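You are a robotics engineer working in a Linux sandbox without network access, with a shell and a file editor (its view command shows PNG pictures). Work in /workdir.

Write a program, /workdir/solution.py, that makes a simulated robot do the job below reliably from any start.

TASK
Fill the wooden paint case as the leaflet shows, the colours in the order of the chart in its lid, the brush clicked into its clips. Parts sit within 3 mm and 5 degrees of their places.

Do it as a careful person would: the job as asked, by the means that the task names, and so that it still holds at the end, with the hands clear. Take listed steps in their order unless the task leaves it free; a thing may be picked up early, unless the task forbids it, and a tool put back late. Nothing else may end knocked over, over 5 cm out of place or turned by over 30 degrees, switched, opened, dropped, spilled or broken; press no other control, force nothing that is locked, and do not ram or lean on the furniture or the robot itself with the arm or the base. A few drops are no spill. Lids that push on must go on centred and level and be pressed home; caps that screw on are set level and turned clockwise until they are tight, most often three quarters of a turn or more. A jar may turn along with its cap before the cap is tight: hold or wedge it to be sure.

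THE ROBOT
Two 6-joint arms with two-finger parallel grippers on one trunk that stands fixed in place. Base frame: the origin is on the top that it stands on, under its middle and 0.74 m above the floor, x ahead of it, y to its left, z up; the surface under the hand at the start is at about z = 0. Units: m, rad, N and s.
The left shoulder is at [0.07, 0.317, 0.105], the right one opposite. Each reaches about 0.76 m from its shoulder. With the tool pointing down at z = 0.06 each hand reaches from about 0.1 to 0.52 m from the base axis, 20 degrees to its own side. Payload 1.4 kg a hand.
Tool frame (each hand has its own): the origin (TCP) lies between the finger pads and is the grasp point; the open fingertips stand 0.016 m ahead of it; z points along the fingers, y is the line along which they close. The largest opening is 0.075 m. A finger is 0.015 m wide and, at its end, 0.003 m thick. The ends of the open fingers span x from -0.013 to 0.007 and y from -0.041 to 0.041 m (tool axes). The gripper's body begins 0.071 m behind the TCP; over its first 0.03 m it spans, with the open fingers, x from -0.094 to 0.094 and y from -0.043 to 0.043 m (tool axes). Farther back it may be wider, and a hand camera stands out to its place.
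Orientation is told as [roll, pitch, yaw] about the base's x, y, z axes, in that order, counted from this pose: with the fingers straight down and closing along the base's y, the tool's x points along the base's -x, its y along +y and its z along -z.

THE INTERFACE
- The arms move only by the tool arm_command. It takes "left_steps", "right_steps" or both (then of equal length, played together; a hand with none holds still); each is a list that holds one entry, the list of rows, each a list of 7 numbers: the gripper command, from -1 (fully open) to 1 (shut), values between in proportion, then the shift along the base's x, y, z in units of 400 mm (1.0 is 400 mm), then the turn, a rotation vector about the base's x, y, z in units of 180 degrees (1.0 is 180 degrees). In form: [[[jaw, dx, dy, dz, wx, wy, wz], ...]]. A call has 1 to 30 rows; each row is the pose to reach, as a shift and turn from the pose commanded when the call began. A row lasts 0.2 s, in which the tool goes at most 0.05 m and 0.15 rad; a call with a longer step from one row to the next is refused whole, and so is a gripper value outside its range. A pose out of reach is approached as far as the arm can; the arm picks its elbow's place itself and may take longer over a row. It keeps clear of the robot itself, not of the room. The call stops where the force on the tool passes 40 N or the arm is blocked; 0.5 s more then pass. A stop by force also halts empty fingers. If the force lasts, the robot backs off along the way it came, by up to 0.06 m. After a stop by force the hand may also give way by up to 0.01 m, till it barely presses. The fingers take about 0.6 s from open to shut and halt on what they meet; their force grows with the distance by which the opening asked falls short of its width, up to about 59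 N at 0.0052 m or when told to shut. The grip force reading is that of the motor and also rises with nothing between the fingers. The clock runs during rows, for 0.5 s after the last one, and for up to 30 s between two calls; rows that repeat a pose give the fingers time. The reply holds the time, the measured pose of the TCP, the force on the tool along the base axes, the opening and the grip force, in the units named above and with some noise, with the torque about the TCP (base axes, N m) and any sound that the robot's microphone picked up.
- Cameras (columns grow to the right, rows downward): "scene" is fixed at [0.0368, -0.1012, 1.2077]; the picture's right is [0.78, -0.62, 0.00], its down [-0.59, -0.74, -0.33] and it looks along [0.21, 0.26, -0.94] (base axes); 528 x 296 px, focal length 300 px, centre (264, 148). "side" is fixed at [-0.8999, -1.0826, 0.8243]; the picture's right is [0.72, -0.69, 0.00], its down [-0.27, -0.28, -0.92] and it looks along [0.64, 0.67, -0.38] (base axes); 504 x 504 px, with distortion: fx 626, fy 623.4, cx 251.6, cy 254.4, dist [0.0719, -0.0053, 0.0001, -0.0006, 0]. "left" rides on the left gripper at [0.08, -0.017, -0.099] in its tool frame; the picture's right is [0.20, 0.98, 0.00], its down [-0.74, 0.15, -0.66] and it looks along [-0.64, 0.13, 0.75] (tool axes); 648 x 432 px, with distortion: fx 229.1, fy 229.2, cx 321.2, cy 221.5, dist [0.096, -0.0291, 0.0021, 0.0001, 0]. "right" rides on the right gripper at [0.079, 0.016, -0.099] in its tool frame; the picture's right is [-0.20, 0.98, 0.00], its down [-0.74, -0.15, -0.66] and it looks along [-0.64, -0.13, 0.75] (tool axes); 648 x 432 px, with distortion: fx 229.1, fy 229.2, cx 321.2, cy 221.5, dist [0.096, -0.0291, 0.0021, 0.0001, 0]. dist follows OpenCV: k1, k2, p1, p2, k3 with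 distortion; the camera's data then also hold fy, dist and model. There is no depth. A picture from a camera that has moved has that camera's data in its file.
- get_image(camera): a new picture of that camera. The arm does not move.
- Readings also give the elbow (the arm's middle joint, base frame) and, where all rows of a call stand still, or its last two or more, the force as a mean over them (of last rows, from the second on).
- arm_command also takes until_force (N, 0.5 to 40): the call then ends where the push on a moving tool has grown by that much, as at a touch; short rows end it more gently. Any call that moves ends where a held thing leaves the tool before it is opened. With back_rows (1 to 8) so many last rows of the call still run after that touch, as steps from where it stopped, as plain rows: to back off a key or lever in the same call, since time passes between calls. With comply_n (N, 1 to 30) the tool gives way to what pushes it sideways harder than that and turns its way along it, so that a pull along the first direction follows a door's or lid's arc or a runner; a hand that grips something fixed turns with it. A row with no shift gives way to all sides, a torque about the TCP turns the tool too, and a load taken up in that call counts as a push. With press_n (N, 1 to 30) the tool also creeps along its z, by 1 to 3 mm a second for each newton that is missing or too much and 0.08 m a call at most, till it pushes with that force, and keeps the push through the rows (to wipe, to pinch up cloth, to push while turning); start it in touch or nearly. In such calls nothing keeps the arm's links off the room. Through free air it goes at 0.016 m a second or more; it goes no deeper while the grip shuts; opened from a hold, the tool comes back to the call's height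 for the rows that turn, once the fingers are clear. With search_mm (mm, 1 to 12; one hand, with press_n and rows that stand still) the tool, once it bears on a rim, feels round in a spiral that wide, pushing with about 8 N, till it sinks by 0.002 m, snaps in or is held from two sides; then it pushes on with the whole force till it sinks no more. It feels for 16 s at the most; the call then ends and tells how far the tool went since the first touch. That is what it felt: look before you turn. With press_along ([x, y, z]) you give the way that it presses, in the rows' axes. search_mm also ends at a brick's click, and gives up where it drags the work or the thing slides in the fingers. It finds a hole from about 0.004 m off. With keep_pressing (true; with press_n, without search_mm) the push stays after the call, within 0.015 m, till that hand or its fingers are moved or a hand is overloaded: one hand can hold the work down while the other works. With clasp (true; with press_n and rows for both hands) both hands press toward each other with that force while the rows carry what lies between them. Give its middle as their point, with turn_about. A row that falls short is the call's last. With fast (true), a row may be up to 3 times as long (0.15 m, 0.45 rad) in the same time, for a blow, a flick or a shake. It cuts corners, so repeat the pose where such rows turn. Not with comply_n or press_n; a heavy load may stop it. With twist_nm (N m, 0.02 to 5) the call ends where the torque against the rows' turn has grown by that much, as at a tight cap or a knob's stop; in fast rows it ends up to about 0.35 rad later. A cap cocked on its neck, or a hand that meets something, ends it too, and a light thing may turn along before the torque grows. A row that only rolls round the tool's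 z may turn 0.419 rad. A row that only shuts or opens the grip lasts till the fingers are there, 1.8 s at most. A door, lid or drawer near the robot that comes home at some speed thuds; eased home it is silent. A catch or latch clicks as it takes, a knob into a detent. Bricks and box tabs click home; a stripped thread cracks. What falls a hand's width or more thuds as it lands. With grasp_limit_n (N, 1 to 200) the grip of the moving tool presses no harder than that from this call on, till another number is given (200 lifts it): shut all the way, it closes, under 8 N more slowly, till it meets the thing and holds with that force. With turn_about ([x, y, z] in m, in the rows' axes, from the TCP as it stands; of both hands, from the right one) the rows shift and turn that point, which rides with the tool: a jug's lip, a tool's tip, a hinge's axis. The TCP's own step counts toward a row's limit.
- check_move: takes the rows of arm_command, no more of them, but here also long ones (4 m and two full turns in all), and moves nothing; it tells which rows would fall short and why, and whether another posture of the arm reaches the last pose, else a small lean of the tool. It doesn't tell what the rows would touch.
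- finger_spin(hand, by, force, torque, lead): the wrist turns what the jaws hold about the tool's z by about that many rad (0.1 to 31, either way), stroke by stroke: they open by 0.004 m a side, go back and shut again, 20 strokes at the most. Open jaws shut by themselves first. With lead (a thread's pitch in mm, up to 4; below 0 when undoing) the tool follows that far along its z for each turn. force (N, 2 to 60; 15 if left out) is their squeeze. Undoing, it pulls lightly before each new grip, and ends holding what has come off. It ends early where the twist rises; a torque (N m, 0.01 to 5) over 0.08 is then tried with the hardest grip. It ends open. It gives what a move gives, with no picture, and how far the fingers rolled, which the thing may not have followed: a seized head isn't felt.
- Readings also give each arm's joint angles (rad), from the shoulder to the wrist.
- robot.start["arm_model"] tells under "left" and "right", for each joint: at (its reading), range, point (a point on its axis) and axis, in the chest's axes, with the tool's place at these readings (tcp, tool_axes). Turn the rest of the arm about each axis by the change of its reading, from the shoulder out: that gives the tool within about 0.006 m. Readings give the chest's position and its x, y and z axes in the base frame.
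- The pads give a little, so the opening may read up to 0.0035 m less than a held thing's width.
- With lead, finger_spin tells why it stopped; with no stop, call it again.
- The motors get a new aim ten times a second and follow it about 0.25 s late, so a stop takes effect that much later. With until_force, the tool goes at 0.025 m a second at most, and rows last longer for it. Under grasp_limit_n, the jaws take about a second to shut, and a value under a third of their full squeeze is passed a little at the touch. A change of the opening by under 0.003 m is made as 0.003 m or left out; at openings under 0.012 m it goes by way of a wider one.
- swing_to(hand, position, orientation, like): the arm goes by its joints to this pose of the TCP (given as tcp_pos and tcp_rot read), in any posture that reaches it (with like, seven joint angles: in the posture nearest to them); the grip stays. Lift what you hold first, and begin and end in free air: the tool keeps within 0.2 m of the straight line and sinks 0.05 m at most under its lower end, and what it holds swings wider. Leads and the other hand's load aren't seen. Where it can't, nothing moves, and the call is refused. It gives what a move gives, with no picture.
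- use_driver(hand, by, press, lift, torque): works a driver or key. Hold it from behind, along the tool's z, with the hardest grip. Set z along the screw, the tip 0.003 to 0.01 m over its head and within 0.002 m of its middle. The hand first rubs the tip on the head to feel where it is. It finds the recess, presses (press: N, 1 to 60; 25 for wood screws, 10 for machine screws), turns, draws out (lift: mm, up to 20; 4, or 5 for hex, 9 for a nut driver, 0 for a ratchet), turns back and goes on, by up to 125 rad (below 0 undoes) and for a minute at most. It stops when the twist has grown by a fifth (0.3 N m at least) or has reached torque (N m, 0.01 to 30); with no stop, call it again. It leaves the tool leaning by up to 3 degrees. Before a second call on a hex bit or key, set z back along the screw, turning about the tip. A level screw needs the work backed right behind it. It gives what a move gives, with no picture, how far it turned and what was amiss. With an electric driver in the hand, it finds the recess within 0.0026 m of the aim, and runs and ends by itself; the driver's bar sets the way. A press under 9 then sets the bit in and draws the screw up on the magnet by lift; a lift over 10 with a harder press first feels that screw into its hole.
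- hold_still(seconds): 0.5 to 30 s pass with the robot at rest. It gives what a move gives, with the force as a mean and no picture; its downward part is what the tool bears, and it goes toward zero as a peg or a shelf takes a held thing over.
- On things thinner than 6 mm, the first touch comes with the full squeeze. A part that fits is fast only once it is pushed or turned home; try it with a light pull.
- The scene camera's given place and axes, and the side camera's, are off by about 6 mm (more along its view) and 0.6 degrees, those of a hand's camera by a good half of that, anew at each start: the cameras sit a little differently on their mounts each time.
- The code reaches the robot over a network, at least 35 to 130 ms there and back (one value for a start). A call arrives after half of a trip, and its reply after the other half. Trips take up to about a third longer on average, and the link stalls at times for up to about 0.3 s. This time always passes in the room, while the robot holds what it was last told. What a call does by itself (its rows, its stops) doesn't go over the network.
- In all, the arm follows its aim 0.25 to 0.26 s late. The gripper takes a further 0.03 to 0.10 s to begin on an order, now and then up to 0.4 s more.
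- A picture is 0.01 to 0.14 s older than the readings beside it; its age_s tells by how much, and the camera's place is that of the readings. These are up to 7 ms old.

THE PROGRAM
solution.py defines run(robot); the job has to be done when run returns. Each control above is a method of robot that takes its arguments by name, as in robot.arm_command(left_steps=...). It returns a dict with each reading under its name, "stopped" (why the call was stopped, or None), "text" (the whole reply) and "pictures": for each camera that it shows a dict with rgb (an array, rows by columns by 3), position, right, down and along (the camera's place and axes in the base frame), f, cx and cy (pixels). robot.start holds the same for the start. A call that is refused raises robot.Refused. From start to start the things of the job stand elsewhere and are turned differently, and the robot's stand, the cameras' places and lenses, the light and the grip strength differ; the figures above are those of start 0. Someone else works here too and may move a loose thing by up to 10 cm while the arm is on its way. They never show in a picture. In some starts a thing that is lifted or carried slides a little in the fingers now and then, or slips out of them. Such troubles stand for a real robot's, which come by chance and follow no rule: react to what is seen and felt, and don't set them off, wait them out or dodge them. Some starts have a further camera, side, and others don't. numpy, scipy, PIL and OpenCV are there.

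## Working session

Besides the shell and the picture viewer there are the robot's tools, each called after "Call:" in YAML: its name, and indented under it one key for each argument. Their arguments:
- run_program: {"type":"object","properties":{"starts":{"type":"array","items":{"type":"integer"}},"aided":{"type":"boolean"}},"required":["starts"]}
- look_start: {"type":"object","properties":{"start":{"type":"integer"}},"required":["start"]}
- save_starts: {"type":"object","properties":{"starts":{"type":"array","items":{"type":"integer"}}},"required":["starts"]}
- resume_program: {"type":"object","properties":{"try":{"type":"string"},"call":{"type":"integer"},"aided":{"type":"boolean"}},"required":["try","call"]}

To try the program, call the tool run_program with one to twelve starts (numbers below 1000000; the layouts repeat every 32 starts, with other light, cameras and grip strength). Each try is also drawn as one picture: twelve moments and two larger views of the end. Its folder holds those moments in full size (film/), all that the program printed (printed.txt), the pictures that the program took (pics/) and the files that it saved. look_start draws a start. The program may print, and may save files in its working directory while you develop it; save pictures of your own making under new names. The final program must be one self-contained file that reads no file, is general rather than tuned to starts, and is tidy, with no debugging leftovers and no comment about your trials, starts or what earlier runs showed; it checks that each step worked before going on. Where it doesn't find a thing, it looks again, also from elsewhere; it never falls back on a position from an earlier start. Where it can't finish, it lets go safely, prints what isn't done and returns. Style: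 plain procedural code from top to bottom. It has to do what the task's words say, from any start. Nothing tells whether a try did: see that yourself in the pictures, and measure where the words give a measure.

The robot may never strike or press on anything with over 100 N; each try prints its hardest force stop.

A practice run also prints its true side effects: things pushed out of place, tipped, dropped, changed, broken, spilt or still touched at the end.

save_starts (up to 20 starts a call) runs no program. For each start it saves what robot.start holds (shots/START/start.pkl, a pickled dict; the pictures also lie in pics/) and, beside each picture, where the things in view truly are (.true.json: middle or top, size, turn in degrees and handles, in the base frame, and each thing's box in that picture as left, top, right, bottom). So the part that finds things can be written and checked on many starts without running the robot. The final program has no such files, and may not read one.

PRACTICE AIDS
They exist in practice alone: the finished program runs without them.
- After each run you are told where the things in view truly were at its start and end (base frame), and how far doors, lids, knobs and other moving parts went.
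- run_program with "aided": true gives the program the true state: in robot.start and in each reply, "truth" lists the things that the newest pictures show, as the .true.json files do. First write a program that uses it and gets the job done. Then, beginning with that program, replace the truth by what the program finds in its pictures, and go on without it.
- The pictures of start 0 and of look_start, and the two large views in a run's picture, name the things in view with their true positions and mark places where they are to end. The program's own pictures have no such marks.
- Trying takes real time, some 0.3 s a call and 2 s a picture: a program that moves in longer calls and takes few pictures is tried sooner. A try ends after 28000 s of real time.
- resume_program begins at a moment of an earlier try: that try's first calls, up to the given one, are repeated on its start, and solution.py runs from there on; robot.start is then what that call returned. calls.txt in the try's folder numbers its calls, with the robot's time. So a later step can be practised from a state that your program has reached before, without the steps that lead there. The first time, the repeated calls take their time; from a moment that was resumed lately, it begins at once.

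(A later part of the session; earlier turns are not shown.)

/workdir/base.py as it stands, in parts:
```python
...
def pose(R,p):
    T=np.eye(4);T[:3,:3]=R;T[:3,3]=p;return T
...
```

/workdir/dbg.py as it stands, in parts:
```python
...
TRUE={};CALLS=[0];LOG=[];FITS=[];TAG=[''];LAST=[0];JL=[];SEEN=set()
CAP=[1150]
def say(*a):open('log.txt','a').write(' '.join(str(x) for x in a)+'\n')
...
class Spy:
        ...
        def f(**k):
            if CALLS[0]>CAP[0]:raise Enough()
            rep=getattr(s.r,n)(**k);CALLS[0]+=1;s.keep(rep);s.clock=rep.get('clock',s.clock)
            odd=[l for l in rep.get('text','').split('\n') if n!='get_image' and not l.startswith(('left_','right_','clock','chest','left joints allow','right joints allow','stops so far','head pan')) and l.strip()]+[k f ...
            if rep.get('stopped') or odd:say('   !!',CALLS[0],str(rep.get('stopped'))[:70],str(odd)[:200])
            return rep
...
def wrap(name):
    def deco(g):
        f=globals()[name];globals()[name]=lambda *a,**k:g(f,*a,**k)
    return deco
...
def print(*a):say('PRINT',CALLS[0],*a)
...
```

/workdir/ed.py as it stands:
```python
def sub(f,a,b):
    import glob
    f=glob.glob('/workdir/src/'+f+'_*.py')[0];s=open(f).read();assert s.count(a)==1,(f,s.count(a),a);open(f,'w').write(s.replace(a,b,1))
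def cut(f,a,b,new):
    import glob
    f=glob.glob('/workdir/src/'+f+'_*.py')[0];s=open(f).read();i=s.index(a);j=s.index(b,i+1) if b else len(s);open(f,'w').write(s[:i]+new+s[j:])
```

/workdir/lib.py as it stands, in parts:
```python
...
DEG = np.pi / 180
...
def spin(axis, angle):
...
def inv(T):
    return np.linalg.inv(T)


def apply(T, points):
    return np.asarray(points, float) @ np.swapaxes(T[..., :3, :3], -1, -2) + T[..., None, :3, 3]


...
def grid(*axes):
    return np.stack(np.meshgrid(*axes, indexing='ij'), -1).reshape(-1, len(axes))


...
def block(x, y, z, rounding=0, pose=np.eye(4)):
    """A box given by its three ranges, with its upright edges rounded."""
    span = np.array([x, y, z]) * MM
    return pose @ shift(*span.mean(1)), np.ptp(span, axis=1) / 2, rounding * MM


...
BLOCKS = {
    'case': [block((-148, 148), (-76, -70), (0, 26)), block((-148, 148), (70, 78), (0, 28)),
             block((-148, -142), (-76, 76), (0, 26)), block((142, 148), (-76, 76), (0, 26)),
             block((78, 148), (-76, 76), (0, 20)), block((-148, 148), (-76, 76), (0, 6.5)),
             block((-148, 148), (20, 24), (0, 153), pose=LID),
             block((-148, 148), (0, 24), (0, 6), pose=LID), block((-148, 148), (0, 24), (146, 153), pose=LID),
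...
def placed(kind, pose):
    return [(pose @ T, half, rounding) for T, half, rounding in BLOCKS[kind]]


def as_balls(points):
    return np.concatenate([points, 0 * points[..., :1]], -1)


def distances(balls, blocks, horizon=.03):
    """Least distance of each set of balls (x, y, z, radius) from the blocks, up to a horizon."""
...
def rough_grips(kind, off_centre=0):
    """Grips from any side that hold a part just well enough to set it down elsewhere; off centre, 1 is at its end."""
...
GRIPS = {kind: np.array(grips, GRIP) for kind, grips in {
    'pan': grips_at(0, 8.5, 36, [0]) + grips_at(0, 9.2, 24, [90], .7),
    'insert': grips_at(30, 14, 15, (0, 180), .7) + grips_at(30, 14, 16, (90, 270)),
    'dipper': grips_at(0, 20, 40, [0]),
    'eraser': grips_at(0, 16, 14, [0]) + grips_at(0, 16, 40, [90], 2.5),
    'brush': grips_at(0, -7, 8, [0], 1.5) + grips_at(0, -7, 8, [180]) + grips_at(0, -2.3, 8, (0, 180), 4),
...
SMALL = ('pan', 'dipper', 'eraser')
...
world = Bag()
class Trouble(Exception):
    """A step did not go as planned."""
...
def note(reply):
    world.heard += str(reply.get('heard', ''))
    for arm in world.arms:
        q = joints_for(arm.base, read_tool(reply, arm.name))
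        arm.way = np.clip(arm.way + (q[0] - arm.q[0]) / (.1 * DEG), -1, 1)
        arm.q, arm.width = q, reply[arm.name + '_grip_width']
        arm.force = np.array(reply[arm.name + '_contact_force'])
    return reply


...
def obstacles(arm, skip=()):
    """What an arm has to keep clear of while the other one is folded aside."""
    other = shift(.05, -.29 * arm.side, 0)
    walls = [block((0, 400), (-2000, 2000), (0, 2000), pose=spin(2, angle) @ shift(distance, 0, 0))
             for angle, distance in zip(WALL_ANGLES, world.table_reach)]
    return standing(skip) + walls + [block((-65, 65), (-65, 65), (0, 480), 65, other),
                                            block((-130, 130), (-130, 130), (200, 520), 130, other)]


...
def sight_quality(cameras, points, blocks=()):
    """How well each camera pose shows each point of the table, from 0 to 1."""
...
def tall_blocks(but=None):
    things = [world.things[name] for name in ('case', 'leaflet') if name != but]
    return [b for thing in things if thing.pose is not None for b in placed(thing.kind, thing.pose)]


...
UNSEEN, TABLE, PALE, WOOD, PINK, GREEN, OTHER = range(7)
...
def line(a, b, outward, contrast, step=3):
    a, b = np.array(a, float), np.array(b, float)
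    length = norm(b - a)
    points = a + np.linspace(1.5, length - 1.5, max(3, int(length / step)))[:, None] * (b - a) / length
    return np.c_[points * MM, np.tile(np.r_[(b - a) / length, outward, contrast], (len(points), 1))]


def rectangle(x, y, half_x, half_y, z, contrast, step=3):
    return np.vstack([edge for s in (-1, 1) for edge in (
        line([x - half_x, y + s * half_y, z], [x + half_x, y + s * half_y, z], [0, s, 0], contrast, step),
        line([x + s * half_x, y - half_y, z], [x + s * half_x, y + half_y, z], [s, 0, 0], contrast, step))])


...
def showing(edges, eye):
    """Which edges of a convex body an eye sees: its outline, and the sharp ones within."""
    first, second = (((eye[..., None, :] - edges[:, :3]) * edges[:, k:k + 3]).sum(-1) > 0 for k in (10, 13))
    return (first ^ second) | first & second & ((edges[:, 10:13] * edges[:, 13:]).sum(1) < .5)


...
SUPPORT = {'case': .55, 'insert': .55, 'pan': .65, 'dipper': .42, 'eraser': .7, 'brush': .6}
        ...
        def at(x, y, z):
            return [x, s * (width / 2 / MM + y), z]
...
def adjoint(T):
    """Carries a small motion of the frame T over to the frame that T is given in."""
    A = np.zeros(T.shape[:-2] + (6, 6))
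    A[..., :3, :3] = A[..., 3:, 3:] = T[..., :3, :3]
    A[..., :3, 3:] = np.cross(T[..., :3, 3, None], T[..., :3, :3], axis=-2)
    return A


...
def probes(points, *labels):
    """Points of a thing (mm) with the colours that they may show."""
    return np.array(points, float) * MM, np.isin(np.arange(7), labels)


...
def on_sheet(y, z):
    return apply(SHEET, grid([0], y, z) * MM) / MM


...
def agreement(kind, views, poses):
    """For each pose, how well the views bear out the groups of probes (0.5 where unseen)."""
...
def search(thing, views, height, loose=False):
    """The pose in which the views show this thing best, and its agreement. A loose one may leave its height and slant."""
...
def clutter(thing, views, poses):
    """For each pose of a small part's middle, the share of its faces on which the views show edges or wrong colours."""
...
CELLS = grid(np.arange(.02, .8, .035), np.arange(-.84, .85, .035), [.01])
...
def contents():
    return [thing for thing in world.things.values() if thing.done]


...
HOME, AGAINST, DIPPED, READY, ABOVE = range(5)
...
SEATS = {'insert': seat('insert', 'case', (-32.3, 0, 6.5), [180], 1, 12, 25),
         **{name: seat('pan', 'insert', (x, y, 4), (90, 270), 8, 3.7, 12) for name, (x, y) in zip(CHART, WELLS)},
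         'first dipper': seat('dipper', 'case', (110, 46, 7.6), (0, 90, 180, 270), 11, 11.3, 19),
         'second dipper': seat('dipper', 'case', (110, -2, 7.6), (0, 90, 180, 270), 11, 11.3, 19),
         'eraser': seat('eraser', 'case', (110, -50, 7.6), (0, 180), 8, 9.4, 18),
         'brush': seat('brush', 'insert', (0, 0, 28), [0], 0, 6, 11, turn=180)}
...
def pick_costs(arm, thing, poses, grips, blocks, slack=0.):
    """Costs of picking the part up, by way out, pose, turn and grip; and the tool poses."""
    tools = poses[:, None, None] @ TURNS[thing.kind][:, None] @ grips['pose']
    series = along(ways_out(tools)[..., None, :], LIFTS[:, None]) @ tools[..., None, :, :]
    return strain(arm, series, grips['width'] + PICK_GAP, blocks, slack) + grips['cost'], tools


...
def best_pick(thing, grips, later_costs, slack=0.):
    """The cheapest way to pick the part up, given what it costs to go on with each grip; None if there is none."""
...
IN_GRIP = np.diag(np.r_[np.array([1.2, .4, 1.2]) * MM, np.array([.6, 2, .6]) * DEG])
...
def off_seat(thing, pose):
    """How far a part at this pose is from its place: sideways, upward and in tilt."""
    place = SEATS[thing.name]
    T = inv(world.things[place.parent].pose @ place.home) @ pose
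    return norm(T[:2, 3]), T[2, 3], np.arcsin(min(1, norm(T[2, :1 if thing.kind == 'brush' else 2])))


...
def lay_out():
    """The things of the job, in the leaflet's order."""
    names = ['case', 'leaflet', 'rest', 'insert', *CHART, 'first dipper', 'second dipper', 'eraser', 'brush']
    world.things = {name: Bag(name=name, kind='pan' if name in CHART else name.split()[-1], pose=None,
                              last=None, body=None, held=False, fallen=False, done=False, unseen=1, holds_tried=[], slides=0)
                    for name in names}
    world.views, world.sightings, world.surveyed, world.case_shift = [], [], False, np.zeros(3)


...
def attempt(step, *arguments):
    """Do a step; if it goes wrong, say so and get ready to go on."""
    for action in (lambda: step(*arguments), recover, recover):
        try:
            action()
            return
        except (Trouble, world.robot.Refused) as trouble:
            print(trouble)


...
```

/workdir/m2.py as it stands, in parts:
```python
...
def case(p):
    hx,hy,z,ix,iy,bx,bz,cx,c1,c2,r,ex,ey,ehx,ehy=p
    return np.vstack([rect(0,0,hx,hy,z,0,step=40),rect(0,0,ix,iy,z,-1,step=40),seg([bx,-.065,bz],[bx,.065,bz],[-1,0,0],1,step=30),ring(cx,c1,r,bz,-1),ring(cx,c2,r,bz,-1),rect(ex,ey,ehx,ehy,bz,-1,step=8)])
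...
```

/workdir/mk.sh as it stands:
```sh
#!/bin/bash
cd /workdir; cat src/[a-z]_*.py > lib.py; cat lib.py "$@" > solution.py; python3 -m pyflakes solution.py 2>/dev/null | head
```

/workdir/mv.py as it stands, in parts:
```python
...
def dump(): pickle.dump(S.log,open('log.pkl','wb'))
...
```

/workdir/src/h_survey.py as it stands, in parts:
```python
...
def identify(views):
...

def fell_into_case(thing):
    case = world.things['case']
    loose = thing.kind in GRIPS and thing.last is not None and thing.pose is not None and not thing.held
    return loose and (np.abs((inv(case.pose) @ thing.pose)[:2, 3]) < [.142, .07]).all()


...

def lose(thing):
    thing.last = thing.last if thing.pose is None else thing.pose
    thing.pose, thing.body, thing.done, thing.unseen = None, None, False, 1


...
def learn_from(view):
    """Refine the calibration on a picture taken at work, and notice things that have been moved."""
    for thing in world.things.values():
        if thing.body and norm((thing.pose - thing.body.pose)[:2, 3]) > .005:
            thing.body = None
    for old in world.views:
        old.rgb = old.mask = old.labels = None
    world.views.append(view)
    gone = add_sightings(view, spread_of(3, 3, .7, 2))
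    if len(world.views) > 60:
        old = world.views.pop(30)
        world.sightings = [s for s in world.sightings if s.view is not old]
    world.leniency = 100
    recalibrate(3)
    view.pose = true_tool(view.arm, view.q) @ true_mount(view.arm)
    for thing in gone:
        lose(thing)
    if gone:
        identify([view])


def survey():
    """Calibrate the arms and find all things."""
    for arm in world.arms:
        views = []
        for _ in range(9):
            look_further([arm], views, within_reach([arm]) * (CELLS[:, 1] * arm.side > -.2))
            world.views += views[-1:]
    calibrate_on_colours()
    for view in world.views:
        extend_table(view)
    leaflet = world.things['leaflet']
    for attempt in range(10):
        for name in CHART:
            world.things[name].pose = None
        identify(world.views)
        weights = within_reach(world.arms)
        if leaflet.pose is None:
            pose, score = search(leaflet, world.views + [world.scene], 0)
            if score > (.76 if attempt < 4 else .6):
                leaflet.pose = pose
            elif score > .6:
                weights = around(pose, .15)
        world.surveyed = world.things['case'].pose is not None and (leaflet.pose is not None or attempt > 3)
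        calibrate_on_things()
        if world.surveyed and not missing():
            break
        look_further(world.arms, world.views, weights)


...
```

```bash
cd /workdir; cat > z3.py <<'E'
from ed import *
cut('h','def fell_into_case(thing):','def lose(thing):','''def in_case(thing):
    return (thing.pose is not None and not thing.held
            and (np.abs((inv(world.things['case'].pose) @ thing.pose)[:2, 3]) < [.142, .07]).all())


def set_pose(thing, pose):
    """The case and what is in it move as one."""
    change = pose @ inv(thing.pose)
    for other in list(filter(in_case, world.things.values())) if thing.kind == 'case' or thing.done else [thing]:
        other.pose = change @ other.pose


''')
sub('h','''    if gone:
        identify([view])
''','''    if gone:
        identify([view])
    if world.things['case'].pose is None:
        raise Trouble('the case is not where it was')
''')
sub('z','''        except (Trouble, world.robot.Refused) as trouble:
''','''        except Exception as trouble:
''')
sub('h','''    for attempt in range(10):''','''    for count in range(10):''')
sub('h','(.76 if attempt < 4 else .6)','(.76 if count < 4 else .6)')
sub('h','or attempt > 3)','or count > 3)')
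E
python3 z3.py; cat >> dbg.py <<'E'
@wrap('attempt')
def _(f,step,*a):
    def g(*a):
        try:step(*a)
        except Trouble:raise
        except Exception:
            import traceback;say('CRASH',traceback.format_exc()[-900:]);raise
    f(g,*a)
E
./mk.sh; awk 'length>122{print FILENAME":"FNR": "length}' src/*.py | wc -l;  awk 'length>122{print FILENAME":"FNR": "$0}' src/*.py | cut -c5-
```

```text
37
a_geom.py:121:     """Joint angles that give a tool pose. Out of reach, the elbow comes out past its limit and the rest as near as can be."""
c_grips.py:29:     yaw, lean, roll = grid(np.arange(0, 1 if rounding else 180, 15), np.arange(-48, 61, 12), np.arange(-24, 25, 6)).T * DEG
c_grips.py:46:     yaw, lean, roll, past = grid(np.arange(2.5, 180, 5) * DEG, np.arange(57, 67, 3) * DEG, [-np.pi / 2, np.pi / 2], [7, 4, 1]).T
e_view.py:62:     order = np.argsort(-np.concatenate([sight_quality(part, points) @ weights for part in np.array_split(cameras, 8)]))[:700]
f_fit.py:35:                        line([78, -70, 19.5], [78, 70, 19.5], [-1, 0, 0], 0, 6), rectangle(110, -50, 20.6, 7.6, 19.5, -1, 5),
f_fit.py:44:                        + [line([40.6, -3, 3.5], [40.6, 3, 3.5], [1, 0, 0], -1, 1), line([63, -3, 3.1], [63, 3, 3.1], [1, 0, 0], 1, 1),
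f_fit.py:54:     for i, j in [(i, j) for i, others in enumerate(hull.neighbors) for j in others if i < j and normals[i] @ normals[j] < .999]:
f_fit.py:108:         edges += [line(at(7.15, 2.41, 15.1), knee, [0, s, 0], -1, 2), line(knee, at(7.83, 17.36, -37.97), [0, s, 0], -1, 2),
f_fit.py:166:         blocks = blocks + [block((-30, 9), y, (-60, 17), pose=tool) for y in ((half - .5, half + 9), (-half - 9, .5 - half))]
f_fit.py:220:         info, pull = info[:6, :6] - np.outer(info[6, :6], info[6, :6]) / info[6, 6], pull[:6] - info[6, :6] * pull[6] / info[6, 6]
f_fit.py:225:                clarity=np.mean(found * np.minimum(b / 20, 1) / (1 + (miss / .6) ** 4)), residual=np.linalg.solve(root.T, pull - info @ change))
f_fit.py:311:             outline = max(cv2.findContours(grown, cv2.RETR_EXTERNAL, cv2.CHAIN_APPROX_NONE)[0], key=len)[:, 0] + [x - 2, y - 2]
g_find.py:27:     'leaflet': [probes(on_sheet(np.linspace(-202, 202, 6), [10, 30]), PALE), probes(on_sheet([-202, 202], [80, 160, 240]), PALE),
g_find.py:37:     'brush': [probes(grid([-50, -30, -10, 10, 30], [0], [0]), GREEN), probes(grid(np.linspace(-78, 37, 12), [0], [0]), GREEN, OTHER),
g_find.py:55:         covered = hidden(view.pose[None, :3, 3], spots[use].reshape(-1, 3), tall_blocks(kind)).reshape(spots[use].shape[:2])
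g_find.py:62:     return np.exp(np.log(groups).mean(0)) if kind == 'leaflet' else groups.mean(0)  # the wall fits all but one of its groups
g_find.py:66:     """Whether these poses lie on the table and off all other things; the brush, once lost, may lie on its rest or the case."""
g_find.py:69:     others = standing([name] + beneath + [thing.name for thing in contents() if name == 'case' or beneath])[len(BLOCKS['stand']):]
g_find.py:83:             ground, steep = on_level(view, spots[RANDOM.integers(len(spots), size=min(2000, 3 * len(spots)))], points[:, 2].mean())
g_find.py:130:     return np.sqrt((miss * np.linalg.solve(modes @ modes.swapaxes(1, 2) + np.eye(3) * .012 ** 2, miss[..., None])[..., 0]).sum(1))
g_find.py:150: FACES = np.array([np.eye(4), spin(1, np.pi)] + [spin(axis, angle) for axis in (0, 1) for angle in (np.pi / 2, -np.pi / 2)])
g_find.py:172:     view.to_edge = np.float16([cv2.distanceTransform(np.uint8(~thin | (np.abs(np.sin(angle - way)) < .92)), cv2.DIST_L2, 3)
g_find.py:202:     wrong = np.isin(np.arange(7), {'pan': [TABLE, WOOD, PINK, GREEN], 'eraser': [TABLE, PALE, GREEN], 'dipper': []}[thing.kind])
g_find.py:207:         weight = np.maximum((ray * normals).sum(2) / norm(ray) - .3, 0) * view.mask[v, u] * np.minimum(1, (.2 / norm(ray)) ** 2)
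g_find.py:272:     """In the case a part may lie at any slant: the pose that the views bear out best, both ways up, with its agreement."""
g_find.py:282:         ground = np.maximum(ground, (pose[2, 3] + size[2]) * (np.abs(apply(inv(pose), points)[..., :2]) < size[:2]).all(-1))
g_find.py:284:     scores = np.concatenate([edge_agreement(thing, views, part @ inv(middle), .003, 30) - .25 * clutter(thing, views, part)
g_find.py:291:         scores = edge_agreement(thing, views, tries.reshape(-1, 4, 4) @ inv(middle), .001 + .002 * .65 ** step, 40 + 10 * step)
g_find.py:307:         score += .3 * (shown if thing.kind == 'pan' else min(shown, 0)) - .5 * max(0, norm((pose - thing.last)[:2, 3]) - .15)
i_plan.py:108:                 best = Bag(arm=arm, cost=cost.min(), hold=inv(pose) @ tool, grip=grips[useful[k]], way=ways_out(tool)[way])
i_plan.py:121:         return pick_costs(arm, thing, poses, grips[useful], obstacles(arm, [thing.name]))[0].min(0).max(0) - grips['cost'][useful]
j_handle.py:182:             push(path, [(AGAINST, .8, .6, 1.5), (AGAINST, 1.2, -.6, 1.5), (AGAINST, 1.2, 0, 2), (HOME, .5, 0, 2), (HOME, 0, .8, 2.5),
j_handle.py:332:     rough = not pick and thing.kind in SMALL and not thing.fallen and best_pick(thing, rough_grips(thing.kind), lambda arm, useful: 5)
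j_handle.py:351:         free = distances(as_balls(corners), BLOCKS['stand']) > .01 and all(t.kind in GRIPS and t is not thing for t in blocking)
z_run.py:7:                               last=None, body=None, held=False, fallen=False, done=False, unseen=1, holds_tried=[], slides=0)
z_run.py:40:             if count > 2 and world.things[SEATS[thing.name].parent].pose is not None and off_seat(thing, thing.last)[0] < .03:
z_run.py:124:         quality = sight_quality(np.array([view.pose for view in views]), thing.pose[None, :3, 3] + [0, 0, .016], tall_blocks())
```

```bash
cd /workdir; cp lib.py /tmp/before.py; cat > z3.py <<'E'
from ed import *
def wrap(f,a,b,ind):
    "break between a and b"
    sub(f,a+' '+b,a+'\n'+' '*ind+b)
sub('a','''"""Joint angles that give a tool pose. Out of reach, the elbow comes out past its limit and the rest as near as can be."""''',
 '''"""Joint angles that give a tool pose. Out of reach, the elbow comes out past its limit."""''')
wrap('c','np.arange(-48, 61, 12),','np.arange(-24, 25, 6)).T',27)
wrap('c','np.arange(57, 67, 3) * DEG,','[-np.pi / 2, np.pi / 2], [7',33)
wrap('e','sight_quality(part, points) @ weights','for part in np.array_split',40)
sub('f','''                       line([78, -70, 19.5], [78, 70, 19.5], [-1, 0, 0], 0, 6), rectangle(110, -50''','''                       line([78, -70, 19.5], [78, 70, 19.5], [-1, 0, 0], 0, 6),
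                       rectangle(110, -50''')
wrap('f','[1, 0, 0], -1, 1),','line([63, -3, 3.1]',26)
wrap('f','for j in others','if i < j and',17)
wrap('f','knee, [0, s, 0], -1, 2),','line(knee, at(7.83',18)
wrap('f','(-60, 17), pose=tool)','for y in ((half',27)
sub('f','''        info, pull = info[:6, :6] - np.outer(info[6, :6], info[6, :6]) / info[6, 6], pull[:6] - info[6, :6] * pull[6] / info[6, 6]
''','''        info, pull = (info[:6, :6] - np.outer(info[6, :6], info[6, :6]) / info[6, 6],
                      pull[:6] - info[6, :6] * pull[6] / info[6, 6])
''')
wrap('f','(miss / .6) ** 4)),','residual=np.linalg.solve(root.T',15)
wrap('f','cv2.CHAIN_APPROX_NONE)[0],','key=len)',26)
wrap('g','[10, 30]), PALE),','probes(on_sheet([-202, 202]',16)
wrap('g','[0], [0]), GREEN),','probes(grid(np.linspace(-78',14)
wrap('g','spots[use].reshape(-1, 3),','tall_blocks(kind))',25)
sub('g','''    return np.exp(np.log(groups).mean(0)) if kind == 'leaflet' else groups.mean(0)  # the wall fits all but one of its groups
''','''    # The wall fits all but one of the leaflet's groups, so there each group has to count.
    return np.exp(np.log(groups).mean(0)) if kind == 'leaflet' else groups.mean(0)
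''')
sub('g','''"""Whether these poses lie on the table and off all other things; the brush, once lost, may lie on its rest or the case."""''',
 '''"""Whether these poses lie on the table and off all other things; a lost brush may lie on its rest or the case."""''')
wrap('g',"for thing in contents()","if name == 'case' or beneath]",42)
wrap('g','3 * len(spots)))],','points[:, 2].mean())',37)
wrap('g','np.eye(3) * .012 ** 2,','miss[..., None])',43)
wrap('g','spin(1, np.pi)]','+ [spin(axis, angle)',17)
wrap('g','< .92)),','cv2.DIST_L2, 3)',53)
wrap('g',"'eraser': [TABLE, PALE, GREEN],","'dipper': []}",35)
sub('g','''        weight = np.maximum((ray * normals).sum(2) / norm(ray) - .3, 0) * view.mask[v, u] * np.minimum(1, (.2 / norm(ray)) ** 2)
''','''        weight = (np.maximum((ray * normals).sum(2) / norm(ray) - .3, 0) * view.mask[v, u]
                  * np.minimum(1, (.2 / norm(ray)) ** 2))
''')
sub('g','''"""In the case a part may lie at any slant: the pose that the views bear out best, both ways up, with its agreement."""''',
 '''"""In the case a part may lie at any slant: the pose that fits the views best, both ways up, with its agreement."""''')
wrap('g','(pose[2, 3] + size[2])','* (np.abs(apply',28)
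sub('g','''.003, 30) - .25 * clutter(thing, views, part)
                             for part''','''.003, 30)
                             - .25 * clutter(thing, views, part) for part''')
wrap('g','tries.reshape(-1, 4, 4) @ inv(middle),','.001 + .002 * .65',32)
sub('g','''        score += .3 * (shown if thing.kind == 'pan' else min(shown, 0)) - .5 * max(0, norm((pose - thing.last)[:2, 3]) - .15)
''','''        score += (.3 * (shown if thing.kind == 'pan' else min(shown, 0))
                  - .5 * max(0, norm((pose - thing.last)[:2, 3]) - .15))
''')
wrap('i','grip=grips[useful[k]],','way=ways_out',27)
sub('j','''(AGAINST, 1.2, 0, 2), (HOME, .5, 0, 2), (HOME, 0, .8, 2.5),
                        (HOME, -.8, 0, 2.5), (HOME, 0, -.8, 2.5), (HOME, .4, 0, 2.5), (HOME, 0, 0, 1.2)])''','''(AGAINST, 1.2, 0, 2),
                        (HOME, .5, 0, 2), (HOME, 0, .8, 2.5), (HOME, -.8, 0, 2.5), (HOME, 0, -.8, 2.5),
                        (HOME, .4, 0, 2.5), (HOME, 0, 0, 1.2)])''')
sub('j','''    rough = not pick and thing.kind in SMALL and not thing.fallen and best_pick(thing, rough_grips(thing.kind), lambda arm, useful: 5)
''','''    rough = (not pick and thing.kind in SMALL and not thing.fallen
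             and best_pick(thing, rough_grips(thing.kind), lambda arm, useful: 5))
''')
sub('j','''        free = distances(as_balls(corners), BLOCKS['stand']) > .01 and all(t.kind in GRIPS and t is not thing for t in blocking)
''','''        free = (distances(as_balls(corners), BLOCKS['stand']) > .01
                and all(t.kind in GRIPS and t is not thing for t in blocking))
''')
sub('z','''pose=None,
                              last=None, body=None, held=False, fallen=False, done=False, unseen=1, holds_tried=[], slides=0)
                    for name in names}''','''pose=None, last=None,
                              body=None, held=False, fallen=False, done=False, unseen=1, holds_tried=[], slides=0)
                    for name in names}''')
sub('z','''            if count > 2 and world.things[SEATS[thing.name].parent].pose is not None and off_seat(thing, thing.last)[0] < .03:
''','''            if (count > 2 and world.things[SEATS[thing.name].parent].pose is not None
                    and off_seat(thing, thing.last)[0] < .03):
''')
wrap('z','for view in views]),','thing.pose[None, :3, 3] + [0, 0, .016]',32)
sub('d','''                                            block((-130, 130)''','''                                     block((-130, 130)''')
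E
python3 z3.py; cat > mk.sh <<'E'
#!/bin/bash
cd /workdir; cat src/[a-z]_*.py | python3 -c "
import sys,re
s=sys.stdin.read()
s=re.sub(r'\n{4,}','\n\n\n',s)
s=re.sub(r'(?<=[^\n])\n\n(?=def |class |# -----)','\n\n\n',s)
s=re.sub(r'(# -{20}[^\n]*)\n\n\n',r'\1\n\n',s)
sys.stdout.write(s)" > lib.py; cat lib.py "$@" > solution.py
E
./mk.sh; python3 - <<'E'
import ast
def norm(f):
    t=ast.parse(open(f).read())
    for n in ast.walk(t):
        if isinstance(n,(ast.FunctionDef,ast.Module,ast.ClassDef)) and ast.get_docstring(n):n.body=n.body[1:] or [ast.Pass()]
    return ast.dump(t)
print('same tree',norm('/tmp/before.py')==norm('/workdir/lib.py'))
s=open('/workdir/lib.py').read();t=ast.parse(s)
import collections
uses=collections.Counter(n.id for n in ast.walk(t) if isinstance(n,ast.Name) and isinstance(n.ctx,ast.Load))
tops=[n.name for n in t.body if isinstance(n,(ast.FunctionDef,ast.ClassDef))]+[x.id for n in t.body if isinstance(n,ast.Assign) for tg in n.targets for x in ast.walk(tg) if isinstance(x,ast.Name)]
print('unused',[n for n in tops if not uses[n]],'dups',[n for n,c in collections.Counter(tops).items() if c>1])
for f in [n for n in t.body if isinstance(n,ast.FunctionDef)]:
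    st={n.id for n in ast.walk(f) if isinstance(n,ast.Name) and isinstance(n.ctx,ast.Store)}|{a.arg for a in f.args.args}
    ld={n.id for n in ast.walk(f) if isinstance(n,ast.Name) and isinstance(n.ctx,ast.Load)}
    if st-ld-{'_'}:print('unused local',f.name,st-ld-{'_'})
    if st&set(tops):print('shadows',f.name,st&set(tops))
at_s={n.attr for n in ast.walk(t) if isinstance(n,ast.Attribute) and isinstance(n.ctx,ast.Store)};at_l={n.attr for n in ast.walk(t) if isinstance(n,ast.Attribute) and isinstance(n.ctx,ast.Load)}
print('attrs never read',at_s-at_l)
E
awk 'length>120{print FNR": "length}' lib.py | tr '\n' ' '; wc lib.py
```

```text
same tree True
unused ['run'] dups []
shadows fallen_grips {'line'}
shadows extend_table {'reach'}
shadows edge_profiles {'along', 'reach'}
shadows fit_edges {'reach'}
unused local paint_patches {'count'}
shadows paint_patches {'outline'}
shadows outline {'along'}
shadows loose_pans {'around'}
shadows free_spots {'reach'}
shadows steer {'drag'}
attrs never read {'torque', 'force'}
704: 122 805: 121 906: 121 1015: 121 1075: 121 1130: 122 1247: 122 1273: 121 1340: 122 1415: 122 1763: 130 1864: 121   2349  15007 114179 lib.py
```

```bash
cd /workdir; cat > z3.py <<'E'
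from ed import *
import re,glob
def ren(f,fn,pairs):
    p=glob.glob('/workdir/src/'+f+'_*.py')[0];s=open(p).read();i=s.index('def '+fn+'(');m=re.search(r'\n\n\n',s[i:]);j=i+m.start() if m else len(s)
    h=i+len('def '+fn);b=s[h:j]
    for a,c in pairs:
        assert not re.search(r'(?<![\w.])'+c+r'\b',re.sub(r'""".*?"""','',b,flags=re.S)) or c=='_',(fn,c)
        parts=re.split(r'(""".*?""")',b,flags=re.S)
        b=''.join(x if x.startswith('"""') else re.sub(r'(?<![\w.])'+a+r'\b',c,x) for x in parts)
    open(p,'w').write(s[:h]+b+s[j:])
ren('c','fallen_grips',[('line','axis'),('lines','axes')])
ren('e','extend_table',[('reach','extent')])
ren('f','edge_profiles',[('along','tangent'),('reach','span')])
ren('f','fit_edges',[('reach','span')])
ren('f','paint_patches',[('count','_'),('outline','contour')])
ren('g','outline',[('along','steps')])
ren('g','loose_pans',[('around','ring')])
ren('i','free_spots',[('reach','distance')])
ren('j','steer',[('drag','lag')])
sub('d','''        arm.force = np.array(reply[arm.name + '_contact_force'])
''','')
sub('i','''        return pick_costs(arm, thing, poses, grips[useful], obstacles(arm, [thing.name]))[0].min(0).max(0) - grips['cost'][useful]
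''','''        cost = pick_costs(arm, thing, poses, grips[useful], obstacles(arm, [thing.name]))[0]
        return cost.min(0).max(0) - grips['cost'][useful]
''')
E
python3 z3.py; cat >> dbg.py <<'E'
@wrap('note')
def _(f,reply):
    for a in world.arms:a.force=np.array(reply[a.name+'_contact_force'])
    return f(reply)
E
./mk.sh; awk 'length>120{print FNR": "$0}' lib.py; cat fake.py | head -60
```

```text
703:         [view.mask == 0, (np.abs(warm) < .12) & (np.abs(green) < .07) & (bright > -1.), green > .22 + np.maximum(warm, 0),
804:             edges.append(moved_edges(side, line([2 - x, y - 2, z], [x - 2, y - 2, z], [0, 1, 0], -1 * (rim or out > 0))))
905:     strip = sum(sample(view.rgb, (uv + k * tangent)[:, None] + offsets[:, None] * across[:, None]) for k in (-1, 0, 1)) / 3
1014:             q, torque, way, slip = (np.array([getattr(v, key) for v in views]) for key in ('q', 'torque', 'way', 'slip'))
1074:              probes(np.vstack([grid([-120, -40, 40, 120], [-88], [12]), grid([-160, 160], [-50, 0, 50], [12])]), TABLE)],
1129:     """The pose in which the views show this thing best, and its agreement. A loose one may leave its height and slant."""
1246:         weight = weight[:, None] * showing(edges, apply(inv(poses), [eye])[:, 0]) * view.telling[v, u] * (P[..., 2] > .03)
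1272:     """Positive if the views show a part's top where it should be and not on its bottom, negative if the other way round.
1339:     for pose, size, _ in [b for other in [case] + contents() for b in placed(other.kind, other.pose) if b[0][2, 2] > .99]:
1414:     return [thing for thing in world.things.values() if thing.pose is None and thing.kind in SUPPORT and not thing.fallen]
1716:     cells = RANDOM.permutation(CELLS[(distance > .17) & (distance < .45) & (CELLS[:, 0] > .12) & (np.abs(CELLS[:, 1]) < .5)])
1864:     tight, loose = (measure(view, thing, tool @ thing.gripped, adjoint(inv(thing.gripped)) @ s) for s in (IN_GRIP, SLID))
# kinematic stand-in for the robot, for catching programming errors
import pickle,sys,time,numpy as np
import solution as L
class Robot:
    class Refused(Exception):pass
    def __init__(s,n):
        s.start=pickle.load(open(f'shots/{n}/start.pkl','rb'));s.T={h:L.read_tool(s.start,h) for h in('left','right')};s.E={h:L.inv(s.T[h])@L.camera_pose(s.start['pictures'][h]) for h in s.T};s.t=0
    def rep(s):
        r=dict(s.start,clock=s.t,stopped=None,text="")
        for h,T in s.T.items():r[h+'_tcp_pos']=T[:3,3];r[h+'_tcp_rot']=L.Rotation.from_matrix((T@L.DOWN)[:3,:3]).as_euler('xyz')
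        return r
    def swing_to(s,hand,position,orientation):s.T[hand]=L.read_tool({'a_tcp_pos':position,'a_tcp_rot':orientation},'a');return s.rep()
    def hold_still(s,seconds):return s.rep()
    def arm_command(s,**k):
        for h in s.T:
            if h+'_steps' in k:
                r=np.array(k[h+'_steps'][0]);M=L.motion(np.c_[r[:,1:4]*.4,r[:,4:]*np.pi]);d=L.twist(L.inv(np.vstack([np.eye(4)[None],M[:-1]]))@M)
                assert L.norm(d[:,:3]).max()<.05 and L.norm(d[:,3:]).max()<.15 and len(r)<=30
                T=s.T[h].copy();T[:3,:3]=M[-1,:3,:3]@T[:3,:3];T[:3,3]+=M[-1,:3,3];s.T[h]=T;s.t+=.2*len(r)+.5
        return s.rep()
    def get_image(s,camera):
        p=dict(s.start['pictures'][camera])
        if camera in s.T:T=s.T[camera]@s.E[camera];p.update(position=T[:3,3],right=T[:3,0],down=T[:3,1],along=T[:3,2])
        return {'pictures':{camera:p}}
t=time.time();L.run(Robot(int(sys.argv[1])));print(time.time()-t)
```

```bash
cd /workdir; cp lib.py /tmp/before.py; cat > z3.py <<'E'
from ed import *
def wrap(f,a,b,ind):sub(f,a+' '+b,a+'\n'+' '*ind+b)
wrap('e','(bright > -1.),','green > .22',9)
wrap('f','[x - 2, y - 2, z],','[0, 1, 0], -1 * (rim',48)
wrap('f','* across[:, None])','for k in (-1, 0, 1)) / 3',16)
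wrap('f','for v in views])',"for key in ('q'",36)
wrap('g','[-88], [12]),','grid([-160, 160]',31)
sub('g','"""The pose in which the views show this thing best, and its agreement. A loose one may leave its height and slant."""',
 '"""The pose in which the views show this thing best, and its agreement. A loose one has any height and slant."""')
sub('g','''        weight = weight[:, None] * showing(edges, apply(inv(poses), [eye])[:, 0]) * view.telling[v, u] * (P[..., 2] > .03)
''','''        weight = (weight[:, None] * showing(edges, apply(inv(poses), [eye])[:, 0]) * view.telling[v, u]
                  * (P[..., 2] > .03))
''')
sub('g',"where it should be and not on its bottom, negative if the other way round.","where it should be, negative if they show it at its bottom.")
wrap('g','for other in [case] + contents()','for b in placed(other.kind',26)
wrap('h','for thing in world.things.values()','if thing.pose is None and thing.kind in SUPPORT',12)
wrap('i','(distance < .45)','& (CELLS[:, 0] > .12)',37)
wrap('j','adjoint(inv(thing.gripped)) @ s)','for s in (IN_GRIP',20)
E
python3 z3.py; ./mk.sh; python3 - <<'E'
import ast
def norm(f):
    t=ast.parse(open(f).read())
    for n in ast.walk(t):
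        if isinstance(n,(ast.FunctionDef,ast.Module,ast.ClassDef)) and ast.get_docstring(n):n.body=n.body[1:] or [ast.Pass()]
    return ast.dump(t)
print('same tree',norm('/tmp/before.py')==norm('/workdir/lib.py'))
E
awk 'length>120' lib.py | wc -l
./mk.sh dbg.py; mkdir -p /tmp/fk && cd /tmp/fk && rm -f log.txt && ln -sfn /workdir/shots shots && cp /workdir/solution.py /workdir/fake.py . && timeout 560 python3 fake.py 19 2>&1 | tail -5; grep -c . log.txt; grep -A12 CRASH log.txt | head -40; grep PRINT log.txt | cut -d' ' -f3- | sort | uniq -c | sort -rn | head
```

```text
same tree True
0
218.64757800102234
76
     24 the case cannot be found
      1 not done: insert, yellow, orange, red, pink, purple, blue, teal, green, gold, beige, brown, grey, black, white, first dipper, second dipper, eraser, brush
```

```bash
cd /workdir; sed -i 's/^CAP=\[1150\]/CAP=[1400]/' dbg.py; ./mk.sh dbg.py; rm -rf src_024; cp -r src src_024; rm -f at*.pkl; df -h . | tail -1; free -m | head -2; ps aux | grep -c "python3.13 [yz]"
```

```text
/dev/vda        252G   13G   69G  15% /
               total        used        free      shared  buff/cache   available
Mem:            3984         312        3714          13         164        3672
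0
```

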